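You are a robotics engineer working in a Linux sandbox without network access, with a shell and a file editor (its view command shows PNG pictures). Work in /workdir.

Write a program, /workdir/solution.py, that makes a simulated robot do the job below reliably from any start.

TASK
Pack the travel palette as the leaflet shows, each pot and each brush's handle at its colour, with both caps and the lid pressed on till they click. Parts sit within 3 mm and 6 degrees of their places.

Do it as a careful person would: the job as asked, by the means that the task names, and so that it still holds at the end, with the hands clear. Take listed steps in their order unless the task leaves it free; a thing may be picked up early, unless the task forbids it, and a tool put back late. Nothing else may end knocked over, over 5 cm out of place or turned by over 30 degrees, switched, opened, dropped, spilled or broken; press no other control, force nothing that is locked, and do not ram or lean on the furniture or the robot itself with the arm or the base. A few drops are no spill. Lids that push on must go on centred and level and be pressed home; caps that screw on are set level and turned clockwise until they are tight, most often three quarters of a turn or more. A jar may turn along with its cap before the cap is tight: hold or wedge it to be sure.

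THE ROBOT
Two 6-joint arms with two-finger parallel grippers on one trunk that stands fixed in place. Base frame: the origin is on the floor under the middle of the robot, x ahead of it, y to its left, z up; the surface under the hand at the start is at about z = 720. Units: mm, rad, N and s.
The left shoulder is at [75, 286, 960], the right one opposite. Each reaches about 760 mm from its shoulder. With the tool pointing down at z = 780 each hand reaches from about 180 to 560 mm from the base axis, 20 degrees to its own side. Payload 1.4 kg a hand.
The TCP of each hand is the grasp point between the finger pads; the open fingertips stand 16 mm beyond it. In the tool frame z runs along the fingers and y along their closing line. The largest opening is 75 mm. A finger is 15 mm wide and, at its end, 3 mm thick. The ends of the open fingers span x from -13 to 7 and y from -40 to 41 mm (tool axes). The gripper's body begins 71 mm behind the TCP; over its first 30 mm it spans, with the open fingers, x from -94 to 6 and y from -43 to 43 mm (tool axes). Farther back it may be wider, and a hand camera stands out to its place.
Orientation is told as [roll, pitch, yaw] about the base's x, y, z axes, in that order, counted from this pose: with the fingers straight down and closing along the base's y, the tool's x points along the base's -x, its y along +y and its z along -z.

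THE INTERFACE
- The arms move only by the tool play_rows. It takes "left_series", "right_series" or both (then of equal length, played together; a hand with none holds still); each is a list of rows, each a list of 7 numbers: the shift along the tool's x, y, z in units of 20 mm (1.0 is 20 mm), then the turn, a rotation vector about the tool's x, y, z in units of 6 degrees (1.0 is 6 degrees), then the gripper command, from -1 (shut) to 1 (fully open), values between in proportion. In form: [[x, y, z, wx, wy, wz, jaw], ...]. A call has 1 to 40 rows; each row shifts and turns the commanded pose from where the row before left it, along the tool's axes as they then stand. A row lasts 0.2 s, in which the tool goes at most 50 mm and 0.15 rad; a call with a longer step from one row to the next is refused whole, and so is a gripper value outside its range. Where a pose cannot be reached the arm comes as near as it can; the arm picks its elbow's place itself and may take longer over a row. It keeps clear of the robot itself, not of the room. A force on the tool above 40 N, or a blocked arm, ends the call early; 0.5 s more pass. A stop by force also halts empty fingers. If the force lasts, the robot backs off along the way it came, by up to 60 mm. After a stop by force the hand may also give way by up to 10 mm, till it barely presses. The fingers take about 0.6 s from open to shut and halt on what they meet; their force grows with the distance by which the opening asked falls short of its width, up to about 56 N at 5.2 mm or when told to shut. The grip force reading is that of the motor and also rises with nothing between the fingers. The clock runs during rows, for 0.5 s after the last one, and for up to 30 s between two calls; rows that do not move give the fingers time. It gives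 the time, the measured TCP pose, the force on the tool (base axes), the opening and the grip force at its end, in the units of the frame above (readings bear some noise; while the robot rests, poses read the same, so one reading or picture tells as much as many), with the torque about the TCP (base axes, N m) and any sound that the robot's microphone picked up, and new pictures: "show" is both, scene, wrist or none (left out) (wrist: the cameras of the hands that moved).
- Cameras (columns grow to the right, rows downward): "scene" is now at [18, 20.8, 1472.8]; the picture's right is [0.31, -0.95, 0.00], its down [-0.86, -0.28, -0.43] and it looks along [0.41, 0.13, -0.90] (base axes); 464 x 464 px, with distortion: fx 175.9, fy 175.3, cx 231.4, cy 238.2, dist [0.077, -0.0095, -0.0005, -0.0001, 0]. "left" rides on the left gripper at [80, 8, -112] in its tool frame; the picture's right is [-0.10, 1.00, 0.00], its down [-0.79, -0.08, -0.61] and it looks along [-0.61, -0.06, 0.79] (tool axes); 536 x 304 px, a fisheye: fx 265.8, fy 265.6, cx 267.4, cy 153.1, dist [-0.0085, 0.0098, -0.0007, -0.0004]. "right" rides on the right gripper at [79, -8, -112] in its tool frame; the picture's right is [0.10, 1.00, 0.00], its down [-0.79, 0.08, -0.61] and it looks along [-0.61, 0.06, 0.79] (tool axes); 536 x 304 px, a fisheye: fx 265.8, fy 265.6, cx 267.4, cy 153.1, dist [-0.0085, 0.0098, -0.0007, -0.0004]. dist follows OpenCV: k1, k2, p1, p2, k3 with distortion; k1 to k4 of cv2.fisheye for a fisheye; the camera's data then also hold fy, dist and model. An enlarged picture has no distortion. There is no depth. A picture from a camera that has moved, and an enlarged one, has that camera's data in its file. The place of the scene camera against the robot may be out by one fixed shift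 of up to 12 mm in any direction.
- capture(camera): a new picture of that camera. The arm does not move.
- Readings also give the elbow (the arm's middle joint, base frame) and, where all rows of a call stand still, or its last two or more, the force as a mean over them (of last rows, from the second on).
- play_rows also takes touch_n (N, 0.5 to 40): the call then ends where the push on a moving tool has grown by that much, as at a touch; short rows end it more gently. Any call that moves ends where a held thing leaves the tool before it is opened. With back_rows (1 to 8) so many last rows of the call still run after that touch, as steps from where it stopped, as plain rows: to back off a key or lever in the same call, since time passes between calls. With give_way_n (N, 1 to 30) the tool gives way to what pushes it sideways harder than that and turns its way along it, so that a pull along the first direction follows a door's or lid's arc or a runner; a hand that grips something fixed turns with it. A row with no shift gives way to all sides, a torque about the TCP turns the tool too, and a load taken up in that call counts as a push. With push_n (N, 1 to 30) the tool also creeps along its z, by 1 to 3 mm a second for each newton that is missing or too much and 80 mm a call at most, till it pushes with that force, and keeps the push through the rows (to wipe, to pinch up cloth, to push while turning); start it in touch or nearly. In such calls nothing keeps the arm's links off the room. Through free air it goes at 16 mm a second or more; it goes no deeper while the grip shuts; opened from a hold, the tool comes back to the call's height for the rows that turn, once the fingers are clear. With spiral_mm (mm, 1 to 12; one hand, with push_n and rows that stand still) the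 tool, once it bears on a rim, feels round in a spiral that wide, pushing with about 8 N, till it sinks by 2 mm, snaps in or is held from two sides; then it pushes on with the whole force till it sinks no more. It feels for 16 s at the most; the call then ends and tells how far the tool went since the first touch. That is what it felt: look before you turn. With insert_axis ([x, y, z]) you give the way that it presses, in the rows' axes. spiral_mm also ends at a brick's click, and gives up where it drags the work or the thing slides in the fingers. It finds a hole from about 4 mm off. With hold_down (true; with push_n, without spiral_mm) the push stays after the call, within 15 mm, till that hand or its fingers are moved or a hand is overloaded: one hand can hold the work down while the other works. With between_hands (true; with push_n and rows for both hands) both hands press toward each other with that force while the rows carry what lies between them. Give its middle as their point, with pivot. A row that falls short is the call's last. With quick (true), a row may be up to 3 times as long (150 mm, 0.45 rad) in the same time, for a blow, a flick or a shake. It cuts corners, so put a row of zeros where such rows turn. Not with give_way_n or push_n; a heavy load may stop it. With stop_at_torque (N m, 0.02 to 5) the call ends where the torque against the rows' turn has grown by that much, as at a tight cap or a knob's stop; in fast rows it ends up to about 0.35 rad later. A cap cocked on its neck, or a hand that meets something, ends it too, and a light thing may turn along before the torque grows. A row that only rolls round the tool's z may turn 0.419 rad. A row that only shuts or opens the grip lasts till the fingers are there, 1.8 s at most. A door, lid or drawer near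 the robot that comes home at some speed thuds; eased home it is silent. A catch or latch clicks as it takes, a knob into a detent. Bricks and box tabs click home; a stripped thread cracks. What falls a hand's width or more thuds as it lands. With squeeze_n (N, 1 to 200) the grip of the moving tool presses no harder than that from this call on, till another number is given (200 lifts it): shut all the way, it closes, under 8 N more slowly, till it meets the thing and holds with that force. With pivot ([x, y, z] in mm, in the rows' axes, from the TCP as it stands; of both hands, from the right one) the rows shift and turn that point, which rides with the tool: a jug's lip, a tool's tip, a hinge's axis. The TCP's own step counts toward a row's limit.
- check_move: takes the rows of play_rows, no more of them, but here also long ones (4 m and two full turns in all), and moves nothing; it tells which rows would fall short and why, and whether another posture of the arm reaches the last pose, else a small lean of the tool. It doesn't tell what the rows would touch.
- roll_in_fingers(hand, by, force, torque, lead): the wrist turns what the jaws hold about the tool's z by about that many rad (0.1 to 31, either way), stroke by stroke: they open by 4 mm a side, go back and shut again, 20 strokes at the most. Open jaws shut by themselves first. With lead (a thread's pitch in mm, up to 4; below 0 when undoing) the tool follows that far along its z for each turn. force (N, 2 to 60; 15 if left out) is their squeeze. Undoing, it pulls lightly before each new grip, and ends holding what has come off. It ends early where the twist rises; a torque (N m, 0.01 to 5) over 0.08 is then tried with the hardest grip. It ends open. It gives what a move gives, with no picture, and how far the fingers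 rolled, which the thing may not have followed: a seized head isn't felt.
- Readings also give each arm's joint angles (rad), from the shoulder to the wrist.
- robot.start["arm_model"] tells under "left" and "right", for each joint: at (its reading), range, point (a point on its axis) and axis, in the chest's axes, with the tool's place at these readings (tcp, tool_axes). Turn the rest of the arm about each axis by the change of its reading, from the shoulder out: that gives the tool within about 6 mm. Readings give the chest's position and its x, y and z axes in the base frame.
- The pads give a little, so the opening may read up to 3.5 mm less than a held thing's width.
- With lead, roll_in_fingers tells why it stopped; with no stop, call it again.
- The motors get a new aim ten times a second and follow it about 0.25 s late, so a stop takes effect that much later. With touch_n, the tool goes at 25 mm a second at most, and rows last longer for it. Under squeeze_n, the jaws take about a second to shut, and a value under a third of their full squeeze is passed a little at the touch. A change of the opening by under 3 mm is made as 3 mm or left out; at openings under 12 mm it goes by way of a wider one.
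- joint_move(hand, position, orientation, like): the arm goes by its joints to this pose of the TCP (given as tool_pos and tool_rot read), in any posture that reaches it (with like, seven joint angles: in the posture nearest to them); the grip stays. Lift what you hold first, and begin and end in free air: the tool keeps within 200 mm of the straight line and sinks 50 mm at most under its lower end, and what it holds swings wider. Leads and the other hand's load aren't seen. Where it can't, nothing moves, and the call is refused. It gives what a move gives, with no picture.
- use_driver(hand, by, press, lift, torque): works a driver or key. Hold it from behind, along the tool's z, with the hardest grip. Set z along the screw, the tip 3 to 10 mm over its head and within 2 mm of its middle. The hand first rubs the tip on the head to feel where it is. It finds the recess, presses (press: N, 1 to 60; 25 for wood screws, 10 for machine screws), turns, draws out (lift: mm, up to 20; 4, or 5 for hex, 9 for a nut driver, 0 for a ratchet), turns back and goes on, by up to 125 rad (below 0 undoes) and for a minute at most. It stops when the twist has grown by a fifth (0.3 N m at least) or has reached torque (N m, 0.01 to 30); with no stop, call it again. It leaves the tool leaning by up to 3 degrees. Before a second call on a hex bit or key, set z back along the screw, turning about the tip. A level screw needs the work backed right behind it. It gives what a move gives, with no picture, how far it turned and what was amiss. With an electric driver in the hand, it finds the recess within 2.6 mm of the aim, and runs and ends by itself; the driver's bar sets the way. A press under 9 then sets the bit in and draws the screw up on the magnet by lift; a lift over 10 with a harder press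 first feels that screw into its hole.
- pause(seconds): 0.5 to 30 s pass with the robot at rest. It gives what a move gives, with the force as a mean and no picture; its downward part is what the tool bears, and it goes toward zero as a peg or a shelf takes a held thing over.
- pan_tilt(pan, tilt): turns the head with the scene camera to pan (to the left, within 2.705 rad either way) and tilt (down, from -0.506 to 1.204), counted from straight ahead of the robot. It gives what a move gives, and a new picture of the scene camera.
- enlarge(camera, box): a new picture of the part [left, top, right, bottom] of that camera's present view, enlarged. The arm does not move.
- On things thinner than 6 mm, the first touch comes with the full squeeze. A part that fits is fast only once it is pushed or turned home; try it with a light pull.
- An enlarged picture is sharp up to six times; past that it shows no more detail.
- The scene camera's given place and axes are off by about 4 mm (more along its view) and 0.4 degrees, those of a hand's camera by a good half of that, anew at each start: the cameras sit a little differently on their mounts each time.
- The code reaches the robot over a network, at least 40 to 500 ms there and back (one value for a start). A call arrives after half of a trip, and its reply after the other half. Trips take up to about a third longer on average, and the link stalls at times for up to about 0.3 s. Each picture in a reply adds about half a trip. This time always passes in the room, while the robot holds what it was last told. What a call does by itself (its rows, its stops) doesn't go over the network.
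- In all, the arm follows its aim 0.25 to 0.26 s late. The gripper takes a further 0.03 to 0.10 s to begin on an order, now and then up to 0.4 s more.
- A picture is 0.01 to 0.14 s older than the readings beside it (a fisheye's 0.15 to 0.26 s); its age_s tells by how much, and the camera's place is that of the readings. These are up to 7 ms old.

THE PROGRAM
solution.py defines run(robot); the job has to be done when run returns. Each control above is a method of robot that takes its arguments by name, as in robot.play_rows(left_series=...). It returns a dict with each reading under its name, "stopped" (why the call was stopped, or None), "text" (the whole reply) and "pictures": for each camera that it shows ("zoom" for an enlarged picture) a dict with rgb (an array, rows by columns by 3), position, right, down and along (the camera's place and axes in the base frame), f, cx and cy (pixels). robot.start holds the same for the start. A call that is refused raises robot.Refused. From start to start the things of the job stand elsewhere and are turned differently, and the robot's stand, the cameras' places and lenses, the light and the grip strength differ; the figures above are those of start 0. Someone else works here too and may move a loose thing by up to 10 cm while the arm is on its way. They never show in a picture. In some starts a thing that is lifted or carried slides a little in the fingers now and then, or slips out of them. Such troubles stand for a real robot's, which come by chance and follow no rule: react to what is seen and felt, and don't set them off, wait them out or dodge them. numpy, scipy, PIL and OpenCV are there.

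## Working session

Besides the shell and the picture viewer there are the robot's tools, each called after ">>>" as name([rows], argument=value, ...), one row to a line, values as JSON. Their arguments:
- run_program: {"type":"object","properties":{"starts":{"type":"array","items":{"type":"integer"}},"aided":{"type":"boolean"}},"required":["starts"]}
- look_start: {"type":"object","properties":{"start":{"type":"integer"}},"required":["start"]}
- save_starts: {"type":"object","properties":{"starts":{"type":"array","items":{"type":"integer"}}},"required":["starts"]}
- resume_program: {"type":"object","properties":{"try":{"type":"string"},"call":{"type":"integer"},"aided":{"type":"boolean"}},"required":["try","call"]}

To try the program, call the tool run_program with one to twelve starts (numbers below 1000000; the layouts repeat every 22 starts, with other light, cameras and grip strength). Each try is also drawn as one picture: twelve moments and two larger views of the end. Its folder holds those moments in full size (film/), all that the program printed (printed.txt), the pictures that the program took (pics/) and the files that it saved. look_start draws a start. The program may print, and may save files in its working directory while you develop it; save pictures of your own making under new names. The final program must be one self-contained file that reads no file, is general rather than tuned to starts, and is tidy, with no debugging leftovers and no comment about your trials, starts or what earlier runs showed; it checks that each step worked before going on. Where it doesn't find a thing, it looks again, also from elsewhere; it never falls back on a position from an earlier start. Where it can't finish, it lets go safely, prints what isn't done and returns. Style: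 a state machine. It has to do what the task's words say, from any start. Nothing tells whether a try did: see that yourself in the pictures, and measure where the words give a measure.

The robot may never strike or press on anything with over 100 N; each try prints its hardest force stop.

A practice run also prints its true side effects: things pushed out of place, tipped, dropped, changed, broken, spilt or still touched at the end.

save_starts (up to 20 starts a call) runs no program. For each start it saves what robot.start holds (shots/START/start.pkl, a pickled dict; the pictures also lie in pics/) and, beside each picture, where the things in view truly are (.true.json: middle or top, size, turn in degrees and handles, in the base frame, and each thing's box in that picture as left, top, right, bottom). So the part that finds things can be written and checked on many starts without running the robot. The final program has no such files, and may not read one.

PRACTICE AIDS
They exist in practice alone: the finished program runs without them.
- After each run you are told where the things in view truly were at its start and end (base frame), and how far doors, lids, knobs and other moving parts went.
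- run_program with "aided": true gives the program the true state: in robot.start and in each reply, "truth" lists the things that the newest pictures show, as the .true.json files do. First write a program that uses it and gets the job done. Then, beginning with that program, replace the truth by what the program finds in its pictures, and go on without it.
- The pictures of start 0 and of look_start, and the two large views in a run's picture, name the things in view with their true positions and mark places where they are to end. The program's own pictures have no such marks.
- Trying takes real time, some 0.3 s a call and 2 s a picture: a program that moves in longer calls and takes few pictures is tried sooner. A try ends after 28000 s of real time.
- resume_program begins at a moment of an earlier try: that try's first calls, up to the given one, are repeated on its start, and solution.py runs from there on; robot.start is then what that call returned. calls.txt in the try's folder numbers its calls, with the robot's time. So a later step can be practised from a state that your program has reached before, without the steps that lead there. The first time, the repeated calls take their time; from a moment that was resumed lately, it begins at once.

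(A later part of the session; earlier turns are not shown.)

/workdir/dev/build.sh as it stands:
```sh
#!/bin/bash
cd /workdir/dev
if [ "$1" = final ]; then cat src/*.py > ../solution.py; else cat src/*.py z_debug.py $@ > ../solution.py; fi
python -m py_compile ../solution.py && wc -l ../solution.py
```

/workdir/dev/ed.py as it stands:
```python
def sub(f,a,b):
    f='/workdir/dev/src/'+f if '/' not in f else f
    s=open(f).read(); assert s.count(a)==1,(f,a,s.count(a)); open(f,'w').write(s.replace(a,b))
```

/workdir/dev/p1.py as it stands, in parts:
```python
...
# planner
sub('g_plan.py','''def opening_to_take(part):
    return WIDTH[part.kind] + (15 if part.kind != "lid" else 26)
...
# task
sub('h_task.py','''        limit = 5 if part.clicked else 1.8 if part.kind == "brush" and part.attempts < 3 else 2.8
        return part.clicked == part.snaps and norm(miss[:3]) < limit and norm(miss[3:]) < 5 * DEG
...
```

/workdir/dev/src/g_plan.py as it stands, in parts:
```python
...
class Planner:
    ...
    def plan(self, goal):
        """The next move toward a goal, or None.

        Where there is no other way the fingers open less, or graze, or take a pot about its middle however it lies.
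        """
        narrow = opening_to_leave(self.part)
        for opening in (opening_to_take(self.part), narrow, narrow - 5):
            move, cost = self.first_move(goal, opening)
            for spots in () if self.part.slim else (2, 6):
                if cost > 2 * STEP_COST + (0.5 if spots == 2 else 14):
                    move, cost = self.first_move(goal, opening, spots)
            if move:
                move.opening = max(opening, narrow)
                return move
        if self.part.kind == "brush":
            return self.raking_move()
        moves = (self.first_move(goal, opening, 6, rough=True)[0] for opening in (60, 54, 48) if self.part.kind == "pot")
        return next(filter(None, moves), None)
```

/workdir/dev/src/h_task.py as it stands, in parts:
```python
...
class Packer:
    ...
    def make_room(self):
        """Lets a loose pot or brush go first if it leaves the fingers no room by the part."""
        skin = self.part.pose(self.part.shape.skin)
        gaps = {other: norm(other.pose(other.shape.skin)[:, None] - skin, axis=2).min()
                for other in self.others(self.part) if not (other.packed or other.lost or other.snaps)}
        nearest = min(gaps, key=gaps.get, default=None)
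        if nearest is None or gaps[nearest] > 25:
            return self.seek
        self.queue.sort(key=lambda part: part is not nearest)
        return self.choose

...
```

View /workdir/pics/m.png

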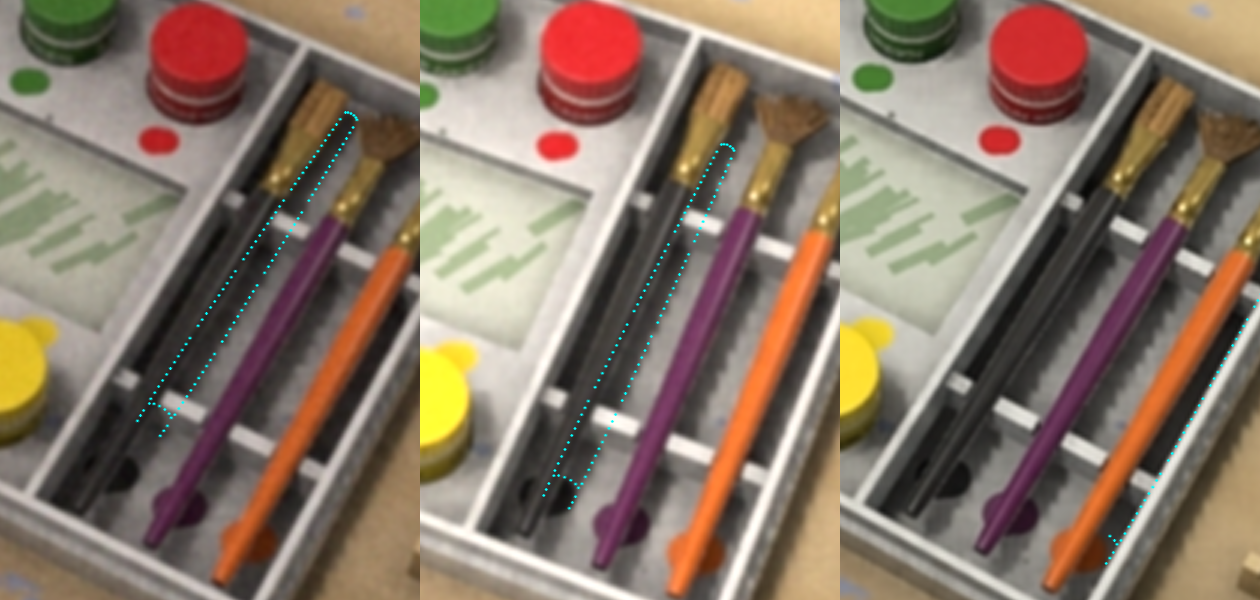

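```bash
cd /workdir/dev; cp -r src src_v2f; python - <<'E'
from ed import sub
sub('h_task.py', 'gaps[nearest] > 25', 'gaps[nearest] > 32')
sub('g_plan.py', '''        Where there is no other way the fingers open less, or graze, or take a pot about its middle however it lies.
''', '''        Where there is no other way the fingers open less or graze, rake a brush clear of a wall,
        or take a pot about its middle however it lies.
''')
E
./build.sh final; cat src/a_geometry.py src/b_view.py
```

```text
2064 ../solution.py
"""Packs the travel palette: pots, then caps, then brushes, then the lid.

The head camera surveys the table, the hand cameras guide every grasp and every
placement, and each arm's errors are learnt from pictures of the tray.
Lengths are in mm and angles in rad. The world frame is the robot's base frame
as the head camera first sees it.
"""
import copy
import itertools
from dataclasses import dataclass, field, replace

import cv2
import numpy as np
from scipy.spatial.transform import Rotation

# ---------------------------------------------------------------- geometry

X, Y, Z = np.eye(3)
DEG = np.pi / 180
TOOL_DOWN, FLIP = np.diag([-1.0, 1.0, -1.0]), np.diag([1.0, -1.0, -1.0])
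norm = np.linalg.norm


def unit(v):
    return v / (norm(v, axis=-1, keepdims=True) + 1e-12)


def turn(vector):
    return Rotation.from_rotvec(vector).as_matrix()


def turn_of(matrix):
    return Rotation.from_matrix(matrix).as_rotvec()


def angle_between(a, b):
    return np.arctan2(norm(np.cross(a, b), axis=-1), np.sum(a * b, axis=-1))


def swing(a, b):
    """The smallest rotation that takes direction a to direction b."""
    axis = np.cross(a, b)
    if norm(axis) < 1e-9:
        axis = np.cross(a, X if abs(a[0]) < 0.9 else Y)
    return turn(unit(axis) * angle_between(a, b))


def tool_axes(yaw, pitch):
    """Fingers down, turned by yaw and pointing outward by pitch."""
    return turn(Z * yaw) @ turn(-Y * pitch) @ TOOL_DOWN


def circle(centre, radius, angles):
    """Points and tangents of a circle about the z axis."""
    c, s = np.cos(angles), np.sin(angles)
    return centre + radius * np.c_[c, s, 0 * c], np.c_[-s, c, 0 * c]


def around(count):
    return (np.arange(count) + 0.5) * 2 * np.pi / count


def segment(a, b, count):
    """Points and tangents inside the straight line from a to b."""
    a, b = np.array(a, float), np.array(b, float)
    share = np.linspace(0, 1, count + 2)[1:-1, None]
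    return a + (b - a) * share, np.tile(unit(b - a), (count, 1))


def rectangle(x0, x1, y0, y1, z, count):
    corners = [(x0, y0, z), (x1, y0, z), (x1, y1, z), (x0, y1, z)]
    return [segment(corners[i - 1], corners[i], count) for i in range(4)]


def corners_of(box):
    return np.array(list(itertools.product(box[0:2], box[2:4], box[4:6])), float)


def joined(edges):
    return np.vstack([e[0] for e in edges]), np.vstack([e[1] for e in edges])


class Pose:
    """A rigid placement: position p and rotation matrix R."""

    def __init__(self, p=(0, 0, 0), R=np.eye(3)):
        self.p, self.R = np.array(p, float), np.array(R, float)

    def __matmul__(self, other):
        return Pose(self.p + self.R @ other.p, self.R @ other.R)

    def __call__(self, points):
        return self.p + np.asarray(points, float) @ self.R.T

    def __sub__(self, other):
        """The shift and turn, in world axes, that lead from other to self."""
        return np.r_[self.p - other.p, turn_of(self.R @ other.R.T)]

    @property
    def inv(self):
        return Pose(-self.p @ self.R, self.R.T)

    @property
    def axis(self):
        return self.R[:, 2]

    def shifted(self, shift):
        return Pose(self.p + shift, self.R)

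    def nudged(self, step):
        return Pose(self.p + step[:3], turn(step[3:]) @ self.R)


# ---------------------------------------------------------------- pictures

# Ranges of hue (degrees), saturation and brightness (the board's is 1).
PAINTS = {
    "red": ((346, 367), (0.52, 2), (0.25, 9)),
    "brown": ((6, 26), (0.28, 0.73), (0.08, 0.90)),
    "orange": ((13, 35), (0.58, 2), (0.18, 9)),
    "brass": ((37, 50), (0.42, 0.72), (0.35, 9)),
    "yellow": ((44, 62), (0.58, 2), (0.25, 9)),
    "green": ((70, 118), (0.32, 2), (0.10, 9)),
    "azure": ((206, 228), (0.38, 2), (0.20, 9)),
    "blue": ((227, 260), (0.33, 2), (0.12, 9)),
    "purple": ((292, 346), (0.27, 2), (0.20, 9)),
    "white": (None, (-1, 0.26), (0.40, 9)),
    "black": (None, (-1, 0.36), (-1, 0.45)),
    "board": ((27, 44), (0.25, 0.52), (0.35, 9)),
    "table": ((90, 165), (0.09, 0.34), (0.22, 0.9)),
    "cloth": ((204, 230), (0.14, 0.40), (0.20, 9)),
}


def within(value, limits, softness):
    inside = np.minimum(value - limits[0], limits[1] - value)
    return np.clip(inside / softness + 0.5, 0, 1)


def camera_pose(picture):
    u, _, v = np.linalg.svd(np.array([picture["right"], picture["down"], picture["along"]]).T)
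    return Pose(picture["position"], u @ v)


class View:
    """An enlarged (pinhole) picture and the pose of the camera that took it."""

    def __init__(self, picture, pose, balance=(1, 1, 1)):
        self.pose = pose
        self.f = float(picture["f"])
        self.centre = np.array([picture["cx"], picture["cy"]], float)
        self.raw = cv2.GaussianBlur(picture["rgb"].astype(np.float32), (0, 0), 0.8)
        self.size = np.array(self.raw.shape[1::-1])
        self.whole, self.free = np.ones((2, *self.raw.shape[:2]), np.uint8)
        self.set_balance(balance)

    def set_balance(self, balance):
        rgb = self.raw * np.float32(balance)
        self.tones = np.sqrt(rgb + 10) * 20
        self.hue, self.saturation, value = cv2.split(cv2.cvtColor(rgb + 2, cv2.COLOR_RGB2HSV))
        self.brightness, self.paints = value / np.percentile(value, 70), {}
        board = self.paint("board") > 0.9
        if board.mean() > 0.03:
            self.brightness = value / np.median(value[board])
        self.paints = {}

    def paint(self, name):
        """For each pixel, how well it matches a paint, from 0 to 1."""
        if name not in self.paints:
            hues, saturations, values = PAINTS[name]
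            match = within(self.saturation, saturations, 0.1) * within(self.brightness, values, 0.14)
            if hues:
                middle = np.mean(hues)
                match *= within((self.hue - middle + 180) % 360 - 180 + middle, hues, 6)
            else:
                match *= 1 - np.maximum(self.paint("table"), self.paint("cloth"))
            self.paints[name] = match.astype(np.float32)
        return self.paints[name]

    def news(self, earlier):
        """A copy in which only that has paint which differs from an earlier picture by more than a shadow."""
        shade = (np.sum(self.tones * earlier.tones, 2) / np.sum(earlier.tones ** 2, 2)).clip(0.72, 1)
        change = norm(cv2.GaussianBlur(self.tones - shade[..., None] * earlier.tones, (0, 0), 1.5), axis=2)
        view = copy.copy(self)
        view.paints = {name: self.paint(name) * within(change, (9, np.inf), 6) for name in PAINTS}
        return view

    def depth(self, points):
        return (points - self.pose.p) @ self.pose.axis

    def project(self, points):
        local = (np.asarray(points, float) - self.pose.p) @ self.pose.R
        return local[..., :2] / np.maximum(local[..., 2:], 1.0) * self.f + self.centre

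    def sample(self, image, pixels):
        grid = np.asarray(pixels, np.float32).reshape(len(pixels), -1, 2)
        values = cv2.remap(image, grid[..., 0], grid[..., 1], cv2.INTER_LINEAR)
        return values.reshape(np.shape(pixels)[:-1] + image.shape[2:])

    def shows(self, points, free=None):
        pixels = self.project(points)
        inside = (pixels > 3).all(-1) & (pixels < self.size - 4).all(-1) & (self.depth(points) > 20)
        column, row = np.clip(pixels, 0, self.size - 1).astype(int).T
        return inside & ((self.free if free is None else free)[row, column] > 0)

    def cover(self, mask, points, margin=0):
        """Clears the outline of a convex body in a mask."""
        points = points[self.depth(points) > 10]
        if len(points) > 2:
            hull = cv2.convexHull(np.clip(self.project(points), -4e3, 4e3).astype(np.int32))
            cv2.fillConvexPoly(mask, hull, 0)
            if margin:
                cv2.polylines(mask, [hull], True, 0, 2 * margin)


@dataclass
class Fit:
    """A body's pose as measured in one view."""
    pose: Pose
    information: np.ndarray = field(default_factory=lambda: np.zeros((6, 6)))
    matched: int = 0
    support: float = 0.0
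    colour: float = 0.0
    rare: bool = False

    @property
    def score(self):
        return self.support + self.colour - 0.15 * self.rare

    @property
    def merit(self):
        """Ranks poses of the same thing: one that explains more edges is better, a rare stance is worse."""
        return self.score + 1.5 * np.log(1 + self.matched) - 0.35 * self.rare


def best_of(fits):
    return max(fits, key=lambda fit: fit.merit, default=None)


def spread(shift, tilt):
    """The information matrix of a pose that is known to these deviations."""
    return np.diag(1 / np.r_[np.ones(3) * shift, np.ones(3) * tilt] ** 2)


def edge_profiles(view, points, tangents, reach):
    """Contrast across projected edges, in half pixel steps from -reach to reach."""
    pixels = view.project(points)
    along = unit(view.project(points + 0.1 * tangents) - pixels)
    across = np.c_[-along[:, 1], along[:, 0]]
    steps = np.arange(-reach - 1, reach + 1.1, 0.5)
    grid = (pixels[:, None, None] + across[:, None, None] * steps[:, None, None]
            + along[:, None, None] * np.array([-1.5, 0, 1.5])[:, None])
    colours = view.sample(view.tones, grid).mean(2)
    return pixels, across, steps[1:-1], norm(colours[:, 2:] - colours[:, :-2], axis=2)


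def find_edges(view, points, tangents, reach):
    """For each edge point: its normal, the offset to the edge that is seen, and if there is one."""
    _, across, steps, contrast = edge_profiles(view, points, tangents, reach)
    before, middle, after = contrast[:, :-2], contrast[:, 1:-1], contrast[:, 2:]
    peaks = middle * ((middle >= before) & (middle >= after))
    best = np.argmax(np.sqrt(peaks) / (1 + (steps[1:-1] / reach) ** 2), axis=1)
    a, b, c, peak = (v[np.arange(len(points)), best] for v in (before, middle, after, peaks))
    offset = steps[best + 1] + 0.5 * np.clip(0.5 * (a - c) / np.minimum(a - 2 * b + c, -1e-6), -1, 1)
    return across, offset, peak > 3


def pixel_rates(view, pose, points, directions):
    """How the pixels of a body's points move along directions with the body's pose."""
    local = (points - view.pose.p) @ view.pose.R
    slant = -np.sum(directions * local[:, :2], axis=1) / local[:, 2]
    rate = (np.c_[directions, slant] * view.f / local[:, 2:]) @ view.pose.R.T
    return np.c_[rate, np.cross(points - pose.p, rate)]


def fit_edges(view, edges_at, pose, prior, reaches, free=None, mean=None):
    """Moves a body till its edges lie on those of the picture."""
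    mean, fit = mean or pose, Fit(pose)
    for reach in reaches:
        points, tangents = edges_at(pose, view.pose.p)
        shown = view.shows(points, free)
        if shown.sum() < 12:
            return Fit(pose)
        points, tangents = points[shown], tangents[shown]
        across, offset, found = find_edges(view, points, tangents, reach)
        rates = pixel_rates(view, pose, points, across)
        step, scale = np.zeros(6), max(0.6, reach / 4)
        for _ in range(6):
            weight = found / (1 + ((offset - rates @ step) / scale) ** 2) / (2 * scale) ** 2
            information = (rates.T * weight) @ rates
            step = np.linalg.solve(information + prior, (rates.T * weight) @ offset - prior @ (pose - mean))
        pose = pose.nudged(step)
        matched = found & (np.abs(offset - rates @ step) < 0.9)
        fit = Fit(pose, information, int(matched.sum()), float(matched.mean()))
    return fit


def slide_edges(view, edges_at, pose, reach, free=None):
    """Shifts a body across the view to where its edges meet the most contrast."""
    points, tangents = edges_at(pose, view.pose.p)
    shown = view.shows(points, free)
    if shown.sum() < 12:
        return pose
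    points = points[shown]
    _, across, steps, contrast = edge_profiles(view, points, tangents[shown], 1.5 * reach)
    contrast = cv2.GaussianBlur(np.minimum(contrast, 15), (13, 1), 2.5)
    shifts = np.array(list(itertools.product(np.arange(-reach, reach + 1), repeat=2)))
    index = np.round((shifts @ across.T - steps[0]) * 2).astype(int)
    best = shifts[np.argmax(contrast[np.arange(len(points)), index].sum(1))]
    return pose.shifted(view.pose.R[:, :2] @ best * np.median(view.depth(points)) / view.f)
```

```bash
cd /workdir/dev; cat src/c_tray.py src/d_parts.py
```

```text
# ---------------------------------------------------------------- the tray
# The tray's frame lies under its middle on the board, x across it, y along it.

TABLE_Z, BOARD_Z = 720.0, 729.0
BOARD_HALF = (165.0, 440.0)
WORK_AREA = (-235, 290, -530, 530)
LEAFLET, LEAFLET_SLOPE = (183, 345, -175, 285), 1.75
SHIRTS = (-105, 180, -830, -480, 25)
REST_X, REST_Y, REST_SLOTS = (-54.5, 27.4), (-303, -188), (-199.5, -246, -291.5)
DECK, WELL_FLOOR, BAY_FLOOR, MIXING_FLOOR, LEDGE, LIP = 15.2, 4.4, 4.8, 7.7, 17.4, 26.0
WELL_X, WELL_RADIUS, DOT_X, BAY_DOT_X = 75.0, 18.16, 45.65, -73.22
WELL_Y = 122.56 - 54.07 * np.arange(4)
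WELLS = {paint: np.array([side * WELL_X, y, WELL_FLOOR])
         for side, paints in ((1, ("blue", "black", "green", "red")),
                              (-1, ("white", "brown", "orange", "yellow")))
         for paint, y in zip(paints, WELL_Y)}
SLOTS = {"black": -85.63, "purple": -111.6, "orange": -137.6}
MIXING = (-34.24, 34.24, -58.74, 141.61)
LIP_INNER, LIP_OUTER, LEDGE_OUTER = (103.77, 151.36), (107.26, 154.98), (111.3, 159.1)
DIVIDER = (-71.87, -68.33)
RIBS = ((34.45, 6.5), (-47.31, 5.45))
RIB_HALF, NOTCH, RIB_TOP = 2.87, 14.0, 20.1
DOTS = ([(paint, np.array([np.sign(well[0]) * DOT_X + 1, well[1], DECK])) for paint, well in WELLS.items()]
        + [(paint, np.array([BAY_DOT_X - 1, y, BAY_FLOOR])) for paint, y in SLOTS.items()])


def centred(half):
    return (-half[0], half[0], -half[1], half[1])


def frame_boxes(inner, outer, top):
    return [(-outer[0], outer[0], -outer[1], -inner[1], 0, top), (-outer[0], outer[0], inner[1], outer[1], 0, top),
            (-outer[0], -inner[0], -outer[1], outer[1], 0, top), (inner[0], outer[0], -outer[1], outer[1], 0, top)]


def tray_walls():
    boxes = frame_boxes(LIP_INNER, LEDGE_OUTER, LEDGE) + frame_boxes(LIP_INNER, LIP_OUTER, LIP)
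    boxes.append((-LIP_INNER[0], LIP_INNER[0], *DIVIDER, 0, LIP))
    for x, half in RIBS:
        boxes.append((x - RIB_HALF, x + RIB_HALF, -LIP_INNER[1], DIVIDER[0], 0, NOTCH))
        ends = [DIVIDER[0]] + [y + side * half for y in SLOTS.values() for side in (1, -1)] + [-LIP_INNER[1]]
        boxes += [(x - RIB_HALF, x + RIB_HALF, low, high, 0, RIB_TOP) for high, low in zip(ends[::2], ends[1::2])]
    return np.array(boxes)


def dab(x, y, z, first, second):
    """The outline of a colour dot, which is two overlapping discs (dx, dy, radius)."""
    return [circle(np.array([x + dx, y + dy, z]), radius, np.radians(angles))
            for (dx, dy, radius), angles in ((first, np.arange(34, 200, 22.5)), (second, np.arange(236, 360, 22.5)))]


def tray_marks():
    """Edges that can't be mistaken for their neighbours."""
    edges = rectangle(*MIXING, DECK, 30)
    for x, y, _ in WELLS.values():
        edges.append(circle(np.array([x, y, DECK]), WELL_RADIUS, around(32)))
        edges += dab(np.sign(x) * DOT_X, y, DECK, (0.35, 1.25, 6.18), (1.83, -1.43, 5.8))
    for y in SLOTS.values():
        edges += dab(BAY_DOT_X, y, BAY_FLOOR, (-1.88, 1.24, 7.87), (0.01, -1.91, 7.31))
    return edges


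def tray_lines():
    edges = (rectangle(*centred(LIP_OUTER), LIP, 40) + rectangle(*centred(LIP_INNER), LIP, 40)
             + rectangle(*centred(LEDGE_OUTER), LEDGE, 40))
    edges += [segment((-LIP_INNER[0], y, LIP), (LIP_INNER[0], y, LIP), 30) for y in DIVIDER]
    for (x, half), y, side in itertools.product(RIBS, SLOTS.values(), (-1, 1)):
        edges.append(segment((x + side * RIB_HALF, y - half, NOTCH), (x + side * RIB_HALF, y + half, NOTCH), 3))
        edges.append(segment((x - RIB_HALF, y + side * half, RIB_TOP), (x + RIB_HALF, y + side * half, RIB_TOP), 2))
    return edges


TRAY_WALLS = tray_walls()


def behind_boxes(points, eye, boxes):
    rays = unit(eye - points)[:, None] + 1e-9
    low, high = ((side - points[:, None]) / rays for side in (boxes[:, 0::2] + 0.05, boxes[:, 1::2] - 0.05))
    enter, leave = np.minimum(low, high).max(2), np.maximum(low, high).min(2)
    return ((leave > enter) & (leave > 0)).any(1)


def edge_model(edges, boxes):
    """A function that gives those edges of a body which its boxes don't hide."""
    points, tangents = joined(edges)

    def edges_at(pose, eye):
        seen = ~behind_boxes(points, pose.inv(eye), boxes)
        return pose(points[seen]), tangents[seen] @ pose.R.T
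    return edges_at


TRAY_MARKS = edge_model(tray_marks(), TRAY_WALLS)
TRAY_EDGES = edge_model(tray_marks() + tray_lines(), TRAY_WALLS)


def search_tray(view, guess, reach, turns):
    """Finds the pattern of colour dots within reach of a guess; gives a rough pose or None."""
    cell, slack = 2.0, 5
    axis = np.arange(-reach - 190, reach + 190, cell)
    plane = np.stack(np.meshgrid(axis, axis, [DECK], indexing="ij"), -1)[:, :, 0]
    pixels = view.project(guess(plane))
    dots = [dot for dot in DOTS if dot[0] not in ("white", "black")]
    white = view.sample(view.paint("white"), pixels)
    spots, loose = {}, {}
    for paint in {dot[0] for dot in dots}:
        flat = view.sample(view.paint(paint), pixels)
        spots[paint] = (cv2.GaussianBlur(flat, (0, 0), 1.5) - 1.3 * cv2.blur(flat, (13, 13))) * cv2.blur(white, (13, 13))
        loose[paint] = cv2.GaussianBlur(cv2.dilate(spots[paint].clip(0, 0.2), np.ones((slack, slack))), (0, 0), 1)
    span, best = int(2 * reach / cell), (0, None)
    for angle in turns:
        starts = [np.round((turn(Z * angle) @ point + 190)[:2] / cell).astype(int) for _, point in dots]
        total = sum(loose[paint][i:i + span, j:j + span] for (paint, _), (i, j) in zip(dots, starts))
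        if total.max() > best[0]:
            best = total.max(), np.array(starts) + np.unravel_index(total.argmax(), total.shape), angle, total
    if best[1] is None:
        return None
    pairs = []
    for (paint, point), (i, j) in zip(dots, best[1]):
        patch = spots[paint][i - slack:i + slack + 1, j - slack:j + slack + 1]
        if patch.max() > 0.05:
            weight = (patch - 0.5 * patch.max()).clip(0)[..., None]
            near = pixels[i - slack:i + slack + 1, j - slack:j + slack + 1]
            pairs.append((point, (near * weight).sum((0, 1)) / weight.sum()))
    if len(pairs) < 3:
        return None
    shift = np.array(np.unravel_index(best[3].argmax(), best[3].shape)) * cell - reach
    start = pose = guess @ Pose([*shift, 0], turn(Z * best[2]))
    points, seen = (np.array(column) for column in zip(*pairs))
    prior = spread(15, 0.05)
    for _ in range(5):
        miss = seen - view.project(pose(points))
        weight = np.tile(1 / (1 + norm(miss, axis=1) ** 2 / 9), 2)
        rates = np.vstack([pixel_rates(view, pose, pose(points), np.tile(d, (len(points), 1))) for d in np.eye(2)])
        pose = pose.nudged(np.linalg.solve((rates.T * weight) @ rates + prior,
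                                           (rates.T * weight) @ miss.T.ravel() - prior @ (pose - start)))
    return pose


def fit_tray(view, pose, prior, free=None, reach=6):
    rough = fit_edges(view, TRAY_MARKS, pose, prior, (reach, (reach + 2) / 2), free)
    return fit_edges(view, TRAY_EDGES, rough.pose, prior, (3, 2, 2), free, pose)


def white_balance(view, tray):
    """Gains that make the tray's deck grey, or None if too little of it shows."""
    points = tray([(side * x, y, DECK) for side in (1, -1) for x in (45, 58, 92) for y in WELL_Y[1:] + 27])
    points = points[view.shows(points)]
    if len(points) < 5:
        return None
    colours = view.sample(view.raw, view.project(points))
    return np.median(colours.mean(1, keepdims=True) / colours, axis=0)


# ---------------------------------------------------------------- the parts

class Turned:
    """A body of revolution about z, given by rings (z, radius, paint above it, is a sharp edge)."""

    def __init__(self, rings, bulk=()):
        self.z, self.r = (np.array([ring[i] for ring in rings], float) for i in (0, 1))
        self.paints = [ring[2] for ring in rings[:-1]]
        self.sharp = [i for i, ring in enumerate(rings) if ring[3]]
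        self.normals = unit(np.c_[np.diff(self.z), -np.diff(self.r)])
        self.rings = np.array([circle(Z * z, r, around(20))[0] for z, r in zip(self.z, self.r)])
        self.hull = self.rings.reshape(-1, 3)
        self.radius = self.r.max()
        self.solids = [self.hull, *bulk]
        run = np.r_[0, np.cumsum(np.hypot(np.diff(self.z), np.diff(self.r)))]
        self.skin = np.vstack([circle(Z * np.interp(s, run, self.z), max(np.interp(s, run, self.r) - 1, 0), around(12))[0]
                               for s in np.linspace(0, run[-1], int(run[-1] / 4))])

    def hidden(self, points, eye):
        share = (self.z - points[:, 2:]) / (eye[2] - points[:, 2:] + 1e-9)
        crossing = points[:, None, :2] + share[..., None] * (eye - points)[:, None, :2]
        return ((share > 1e-6) & (share < 1) & (norm(crossing, axis=2) < self.r - 0.4)).any(1)

    def edges(self, pose, eye):
        eye, edges = pose.inv(eye), []
        facing, distance = np.arctan2(eye[1], eye[0]), norm(eye[:2])
        for i in self.sharp:
            angles = facing + around(int(np.clip(3 * self.r[i], 14, 52)))
            points, tangents = circle(Z * self.z[i], self.r[i], angles)
            rays = unit(eye - points)
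            rays = np.c_[rays[:, 0] * np.cos(angles) + rays[:, 1] * np.sin(angles), rays[:, 2]]
            seen = (rays @ self.normals[i - 1:i + 1].T > 0.15).any(1)
            edges.append((points[seen], tangents[seen]))
        for i in np.flatnonzero(np.diff(self.z) > 5) if distance > 1.5 * self.radius else ():
            for side in (1, -1):
                angle = np.array([facing + side * np.arccos(self.r[i] / distance)])
                ends = [circle(Z * self.z[k], self.r[k], angle)[0][0] for k in (i, i + 1)]
                edges.append(segment(*ends, int((self.z[i + 1] - self.z[i]) / 3)))
        points, tangents = joined(edges)
        seen = ~self.hidden(points, eye)
        return pose(points[seen]), tangents[seen] @ pose.R.T

    def patches(self, pose, eye):
        """Convex pieces (points, paint), the farthest first."""
        level = pose.inv(eye)[2]
        below = [i for i in range(len(self.paints)) if self.z[i] + self.z[i + 1] < 2 * level]
        above = [i for i in reversed(range(len(self.paints))) if i not in below]
        return [(pose(self.rings[i:i + 2].reshape(-1, 3)), self.paints[i]) for i in above + below]


class Bar:
    """The lid's handle, along x; the clear shell under it hardly shows."""

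    def __init__(self, half, paint):
        x, y, z = half
        box = np.array([-x, x, -y, y, -z, z])
        lines = [segment((-x + 2, j * y, k * z), (x - 2, j * y, k * z), 22) for j in (1, -1) for k in (1, -1)]
        lines += [segment((i * x, 1 - y, k * z), (i * x, y - 1, k * z), 7) for i in (1, -1) for k in (1, -1)]
        lines += [segment((i * x, j * y, 1 - z), (i * x, j * y, z - 1), 5) for i in (1, -1) for j in (1, -1)]
        self.edges = edge_model(lines, box[None])
        self.hull, self.paints, self.radius = corners_of(box), [paint], y
        self.solids = [self.hull, corners_of((*centred(LID_HALF), -LID_DROP, -z))]
        self.skin = joined(rectangle(*centred(np.array(LID_HALF) - 1), -LID_DROP, 40))[0]

    def patches(self, pose, eye):
        return [(pose(self.hull), self.paints[0])]


POT_HALF, CAP_HALF, CAP_RADIUS, LID_HALF = 18.25, 5.7, 17.55, (159.0, 111.5)
BRUSH_HALF, BRUSH_RADIUS, FERRULE = 97.5, 5.0, 45.0
LID_SHELL, HANDLE_HALF = 32.0, (39.6, 6.65, 8.0)
LID_DROP = LID_SHELL + HANDLE_HALF[2]


def pot_shape(paint, capped):
    """A pot about the middle of its capped height."""
    rings = [(0, 0, "white", False), (0, 15.3, "white", True), (1.6, 16.9, "white", True),
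             (5.0, 17.05, paint, paint != "white"), (21.55, 17.15, "white", paint != "white")]
    if capped:
        rings += [(25.1, CAP_RADIUS, paint, True), (36.2, CAP_RADIUS, paint, True), (36.5, 0, None, False)]
    else:
        rings += [(24.7, 17.1, "white", True), (26.0, 13.6, "white", False), (32.8, 13.65, "white", True),
                  (32.8, 12.2, paint, paint != "white"), (32.8, 0, None, False)]
    return Turned([(z - POT_HALF, *rest) for z, *rest in rings])


def cap_shape(paint):
    return Turned([(-CAP_HALF, 0, paint, False), (-CAP_HALF, 14.9, paint, True), (-CAP_HALF, CAP_RADIUS, paint, True),
                   (CAP_HALF - 0.3, CAP_RADIUS, paint, True), (CAP_HALF, 0, None, False)])


def brush_shape(paint):
    """A brush's handle and ferrule about the middle of the whole brush, bristles toward z."""
    rings = [(-BRUSH_HALF, 0, paint, False), (-BRUSH_HALF, 2.7, paint, True), (-55, 3.75, paint, False),
             (-20, 4.42, paint, False), (12, 4.95, paint, False),
             (FERRULE, 4.8, "brass", True), (54, 4.4, "brass", False), (54, 0, None, False)]
    girth = 1.1 if paint == "orange" else 1.0
    return Turned([(z, girth * r, *rest) for z, r, *rest in rings], [corners_of((-5, 5, -9, 9, 54, BRUSH_HALF))])


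@dataclass(eq=False)
class Part:
    name: str
    kind: str
    paint: str
    shape: object
    goal: Pose
    pose: Pose = None
    lost: bool = True
    lifted: bool = False
    packed: bool = False
    clicked: bool = False
    attempts: int = 0
    missed_at: list = field(default_factory=list)

    @property
    def slim(self):
        return self.kind in ("brush", "lid")

    @property
    def snaps(self):
        return self.kind in ("cap", "lid")


def leaflet_parts():
    """All parts in the leaflet's order, with their places in the tray's frame."""
    pots = {"red": "cadmium red", "green": "sap green", "black": "lamp black", "blue": "cobalt blue",
            "yellow": "lemon yellow", "orange": "raw sienna", "brown": "burnt sienna", "white": "titanium white"}
    brushes = {"black": "short flat", "purple": "fan blender", "orange": "sable"}
    open_pots = ("white", "blue")
    parts = [Part(name + " pot", "pot", paint, pot_shape(paint, paint not in open_pots), Pose(WELLS[paint] + Z * POT_HALF))
             for paint, name in pots.items()]
    parts += [Part(paint + " pot cap", "cap", paint, cap_shape(paint), Pose(WELLS[paint] + Z * (2 * POT_HALF - CAP_HALF)))
              for paint in open_pots]
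    parts += [Part(name + " brush", "brush", paint, brush_shape(paint), Pose([0, SLOTS[paint], NOTCH + BRUSH_RADIUS], swing(Z, X)))
              for paint, name in brushes.items()]
    lid = Part("lid", "lid", "azure", Bar(HANDLE_HALF, "azure"), Pose(Z * (LEDGE + LID_DROP), turn(Z * np.pi / 2)))
    return parts + [lid]


def match_colours(view, part, poses, slack, free):
    """Slides each pose across the view to where its colours match best; gives fits, the one that explains most first."""
    cell = 1.5 if not part.slim else 1.0
    middle, depth = view.project(poses[0].p), view.depth(poses[0].p)
    step, margin = cell * view.f / depth, int(slack / cell)
    outline = (view.project(np.vstack([pose(part.shape.hull) for pose in poses])) - middle) / step
    low = np.maximum(np.floor(outline.min(0)) - 3, -200).astype(int)
    high = np.minimum(np.ceil(outline.max(0)) + 3, 200).astype(int)
    grid = middle + step * np.stack(np.meshgrid(*(np.arange(a - margin, b + margin) for a, b in zip(low, high))), -1)
    usable = view.sample(free, grid).astype(np.float32)
    paints = sorted(set(part.shape.paints))
    maps = {paint: view.sample(view.paint(paint), grid) for paint in paints}
    fits = []
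    for pose in poses:
        labels = np.zeros((high - low)[::-1], np.uint8)
        for points, paint in part.shape.patches(pose, view.pose.p):
            corners = ((view.project(points) - middle) / step - low).clip(-1e3, 1e3)
            cv2.fillConvexPoly(labels, cv2.convexHull((corners * 16).astype(np.int32)), paints.index(paint) + 1, shift=4)
        body = (labels > 0).astype(np.float32)
        surround = cv2.dilate(body, np.ones((5, 5))) - body
        total = -cv2.matchTemplate(maps[part.paint] * usable, surround, cv2.TM_CCORR)
        for i, paint in enumerate(paints):
            total += cv2.matchTemplate((2 * maps[paint] - 1) * usable, np.float32(labels == i + 1), cv2.TM_CCORR)
        total /= 0.8 * cv2.matchTemplate(usable, body, cv2.TM_CCORR) + 0.2 * body.sum() + 1
        row, column = np.unravel_index(total.argmax(), total.shape)
        shift = view.pose.R[:, :2] @ [column - margin, row - margin] * cell
        fits.append(Fit(pose.shifted(shift), matched=int(body.sum()), colour=float(total.max())))
    return sorted(fits, key=lambda fit: -fit.colour * fit.matched)


def handle_end(view, part, pose):
    """By how much a brush lies farther along its axis than a pose has it: its end is the first edge across its handle."""
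    eye, shifts = pose.inv(view.pose.p), np.arange(16, -16, -0.25)
    arc = circle(-Z * BRUSH_HALF, part.shape.r[1], np.arctan2(eye[1], eye[0]) + np.linspace(-0.7, 0.7, 9))[0]
    sides = pose((shifts + [[-0.8], [0.8]])[..., None, None] * Z + arc)
    before, after = view.sample(view.tones, view.project(sides))
    shown = view.shows(sides.reshape(-1, 3)).reshape(sides.shape[:3]).all((0, 2))
    change = np.sqrt(np.square(after - before).sum(2).mean(1)) * shown
    steps = np.flatnonzero(change > 12 + 0.2 * change.max())
    return shifts[steps[0] + change[steps[0]:][:8].argmax()] if len(steps) else 0.0


def fit_part(view, part, pose, prior, free, mean=None, ground=None):
    """Fits a part's edges from a pose that is within about 2 mm across the view."""
    reach = float(np.clip(np.round(2.2 * view.f / view.depth(pose.p)), 2, 7))
    edges = ground.screened(part.shape, pose) if ground else part.shape.edges
    if part.kind == "brush":
        along = np.r_[pose.axis, 0, 0, 0]
        prior = prior + 1e3 * np.outer(along, along)
    fit = fit_edges(view, edges, pose, prior, (reach, (reach + 2) // 2, 2, 2), free, mean)
    if part.kind == "brush":
        shift = fit.pose.axis * handle_end(view, part, fit.pose)
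        mean = (mean or pose).shifted(shift)
        fit = fit_edges(view, edges, fit.pose.shifted(shift), prior, (2, 2), free, mean)
    fit.colour = match_colours(view, part, [fit.pose], 0, free)[0].colour
    fit.rare = bool(ground) and rare_stance(part, fit.pose)
    return fit


def rare_stance(part, pose):
    """A cap seldom rests other than upright or as last seen; a pot seldom leans or stands on its head."""
    if part.kind == "cap":
        return pose.axis[2] < 0.5 and (part.pose is None or pose.axis @ part.pose.axis < 0.9)
    return part.kind == "pot" and (pose.axis[2] < -0.5 or leaning(pose))


def both_ways(part, pose):
    """A cap's outline and colour don't tell which way up it is."""
    return [pose] + [pose @ Pose(R=FLIP)] * (part.kind == "cap")


def fit_resting(view, part, pose, ground, free):
    """Fits a part that isn't held. A brush is too thin to show how far off it is, so the ground tells that."""
    if part.kind != "brush":
        give = 0.1 if leaning(pose) else 0.03
        return best_of(fit_part(view, part, start, spread(4, [give, give, 0.15]), free, ground=ground)
                       for start in both_ways(part, pose))
    for _ in range(2):
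        fit = fit_part(view, part, ground.rested(part, pose, view.pose.p), spread([4, 4, 0.01], [1e-4, 1e-4, 0.1]), free)
        pose = fit.pose
    return fit


def fit_freely(view, part, pose, ground, free):
    """Fits a pot or cap near a pose at any distance and in any stance: the camera's own pose may be well off."""
    fits, places = [], pose.p + np.outer((0, -27, -18, -9, 9, 18), unit(pose.p - view.pose.p))
    any_way = tipped(range(20, 100 if part.kind == "cap" else 180, 20), 18)
    for ways, count in (([pose.R], 3), (any_way, 8)):
        for match in match_colours(view, part, [Pose(p, R) for p in places for R in ways], 24, free)[:count]:
            for start in both_ways(part, match.pose):
                fit = Fit(start)
                for _ in range(3):
                    fit = fit_part(view, part, fit.pose, spread(10, 0.1), free, start, ground)
                    fits.append(fit)
    return fits


def tipped(tilts, count):
    """Upright, and tipped by each of these angles (degrees) in so many directions."""
    return turn(np.vstack([0 * Z] + [circle(0 * Z, tilt * DEG, around(count))[0] for tilt in tilts]))


def leaning(pose):
    return 0.17 < abs(pose.axis[2]) < 0.985


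def squared(pose):
    """The pose with its axis made plumb or level, whichever is nearer."""
    axis = unit(pose.axis * ([0, 0, 1] if abs(pose.axis[2]) > 0.5 else [1, 1, 0]))
    return Pose(pose.p, swing(pose.axis, axis) @ pose.R)


def rough_places(view, part, ground, free):
    """Lists of poses, one list for each patch of the part's colour that may be the part."""
    cell = 1.5 if part.slim else 3.0
    height = {"pot": 20, "cap": 8, "brush": 19, "lid": LID_DROP}[part.kind]
    x0, x1, y0, y1 = WORK_AREA
    plane = ground.board(np.stack(np.meshgrid(np.arange(x0, x1, cell), np.arange(y0, y1, cell), [height]), -1)[:, :, 0])
    pixels = view.project(plane)
    flat = view.sample(view.paint(part.paint) * free, pixels) * (view.depth(plane) > 20)
    if not part.slim:
        flat = cv2.morphologyEx(flat, cv2.MORPH_TOPHAT, np.ones((23, 23)))
        blob = cv2.GaussianBlur(flat, (0, 0), 3) - 0.7 * cv2.blur(flat, (25, 25))
        peaks = np.argwhere((blob == cv2.dilate(blob, np.ones((9, 9)))) & (blob > 0.12))
        peaks = sorted(peaks, key=lambda peak: -blob[tuple(peak)])[:8]
        return [ground.stances(part, plane[tuple(peak)], 9) for peak in peaks]
    count, labels = cv2.connectedComponents(cv2.morphologyEx(np.uint8(flat > 0.5), cv2.MORPH_CLOSE, np.ones((3, 3))))
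    places = []
    for label in np.flatnonzero(np.bincount(labels.ravel())[1:] > 120) + 1:
        points = plane[labels == label]
        variances, axes = np.linalg.eigh(np.cov(points.T))
        length, width = np.sqrt(12 * variances[:0:-1])
        if part.kind == "brush" and 70 < length < 190 and width < 25:
            places += [[Pose(points.mean(0) + 22 * along, swing(Z, along))] for along in (axes[:, 2], -axes[:, 2])]
        elif part.kind == "lid" and 55 < length < 125 and width < 40:
            yaw = np.arctan2(axes[1, 2], axes[0, 2])
            places.append([Pose(points.mean(0), turn(Z * (yaw + a * DEG))) for a in range(-8, 9, 2)])
    return places


def fit_stances(view, part, poses, ground, free, slack):
    """Fits those poses that best suit both the ground and the colours in the view."""
    poses = [ground.rested(part, pose, view.pose.p) for pose in poses]
    return [fit_resting(view, part, ground.rested(part, match.pose, view.pose.p), ground, free)
            for match in match_colours(view, part, poses, slack, free)[:4 if part.slim else 7] if match.colour > 0]


def search_part(view, part, ground, free):
    """Looks for a part all over the work area; gives one fit for each likely place, the best first."""
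    fits = []
    for poses in rough_places(view, part, ground, free):
        fit = best_of(fit_stances(view, part, poses, ground, free, 25 if part.kind == "brush" else 13))
        if fit and fit.support < 0.8 and part.attempts and not part.slim:
            tilts = (22, 45, 68, 115) * ground.uneven(fit.pose.p) + (90,)
            fit = best_of([fit] + fit_stances(view, part, [Pose(fit.pose.p, R) for R in tipped(tilts, 14)], ground, free, 9))
        fits += [fit] if fit else []
    return sorted(fits, key=lambda fit: -fit.score)
```

```bash
cd /workdir; python -m pyflakes solution.py 2>&1 | head; grep -n "truth\|pickle\|open(\|debug" solution.py | head; awk 'length>130' solution.py | wc -l; md5sum solution.py; cp solution.py dev/final_v1.py
```

```text
python3.13: No module named pyflakes
2
eb4f6630866519f295f8c42326d7e43a  solution.py
```

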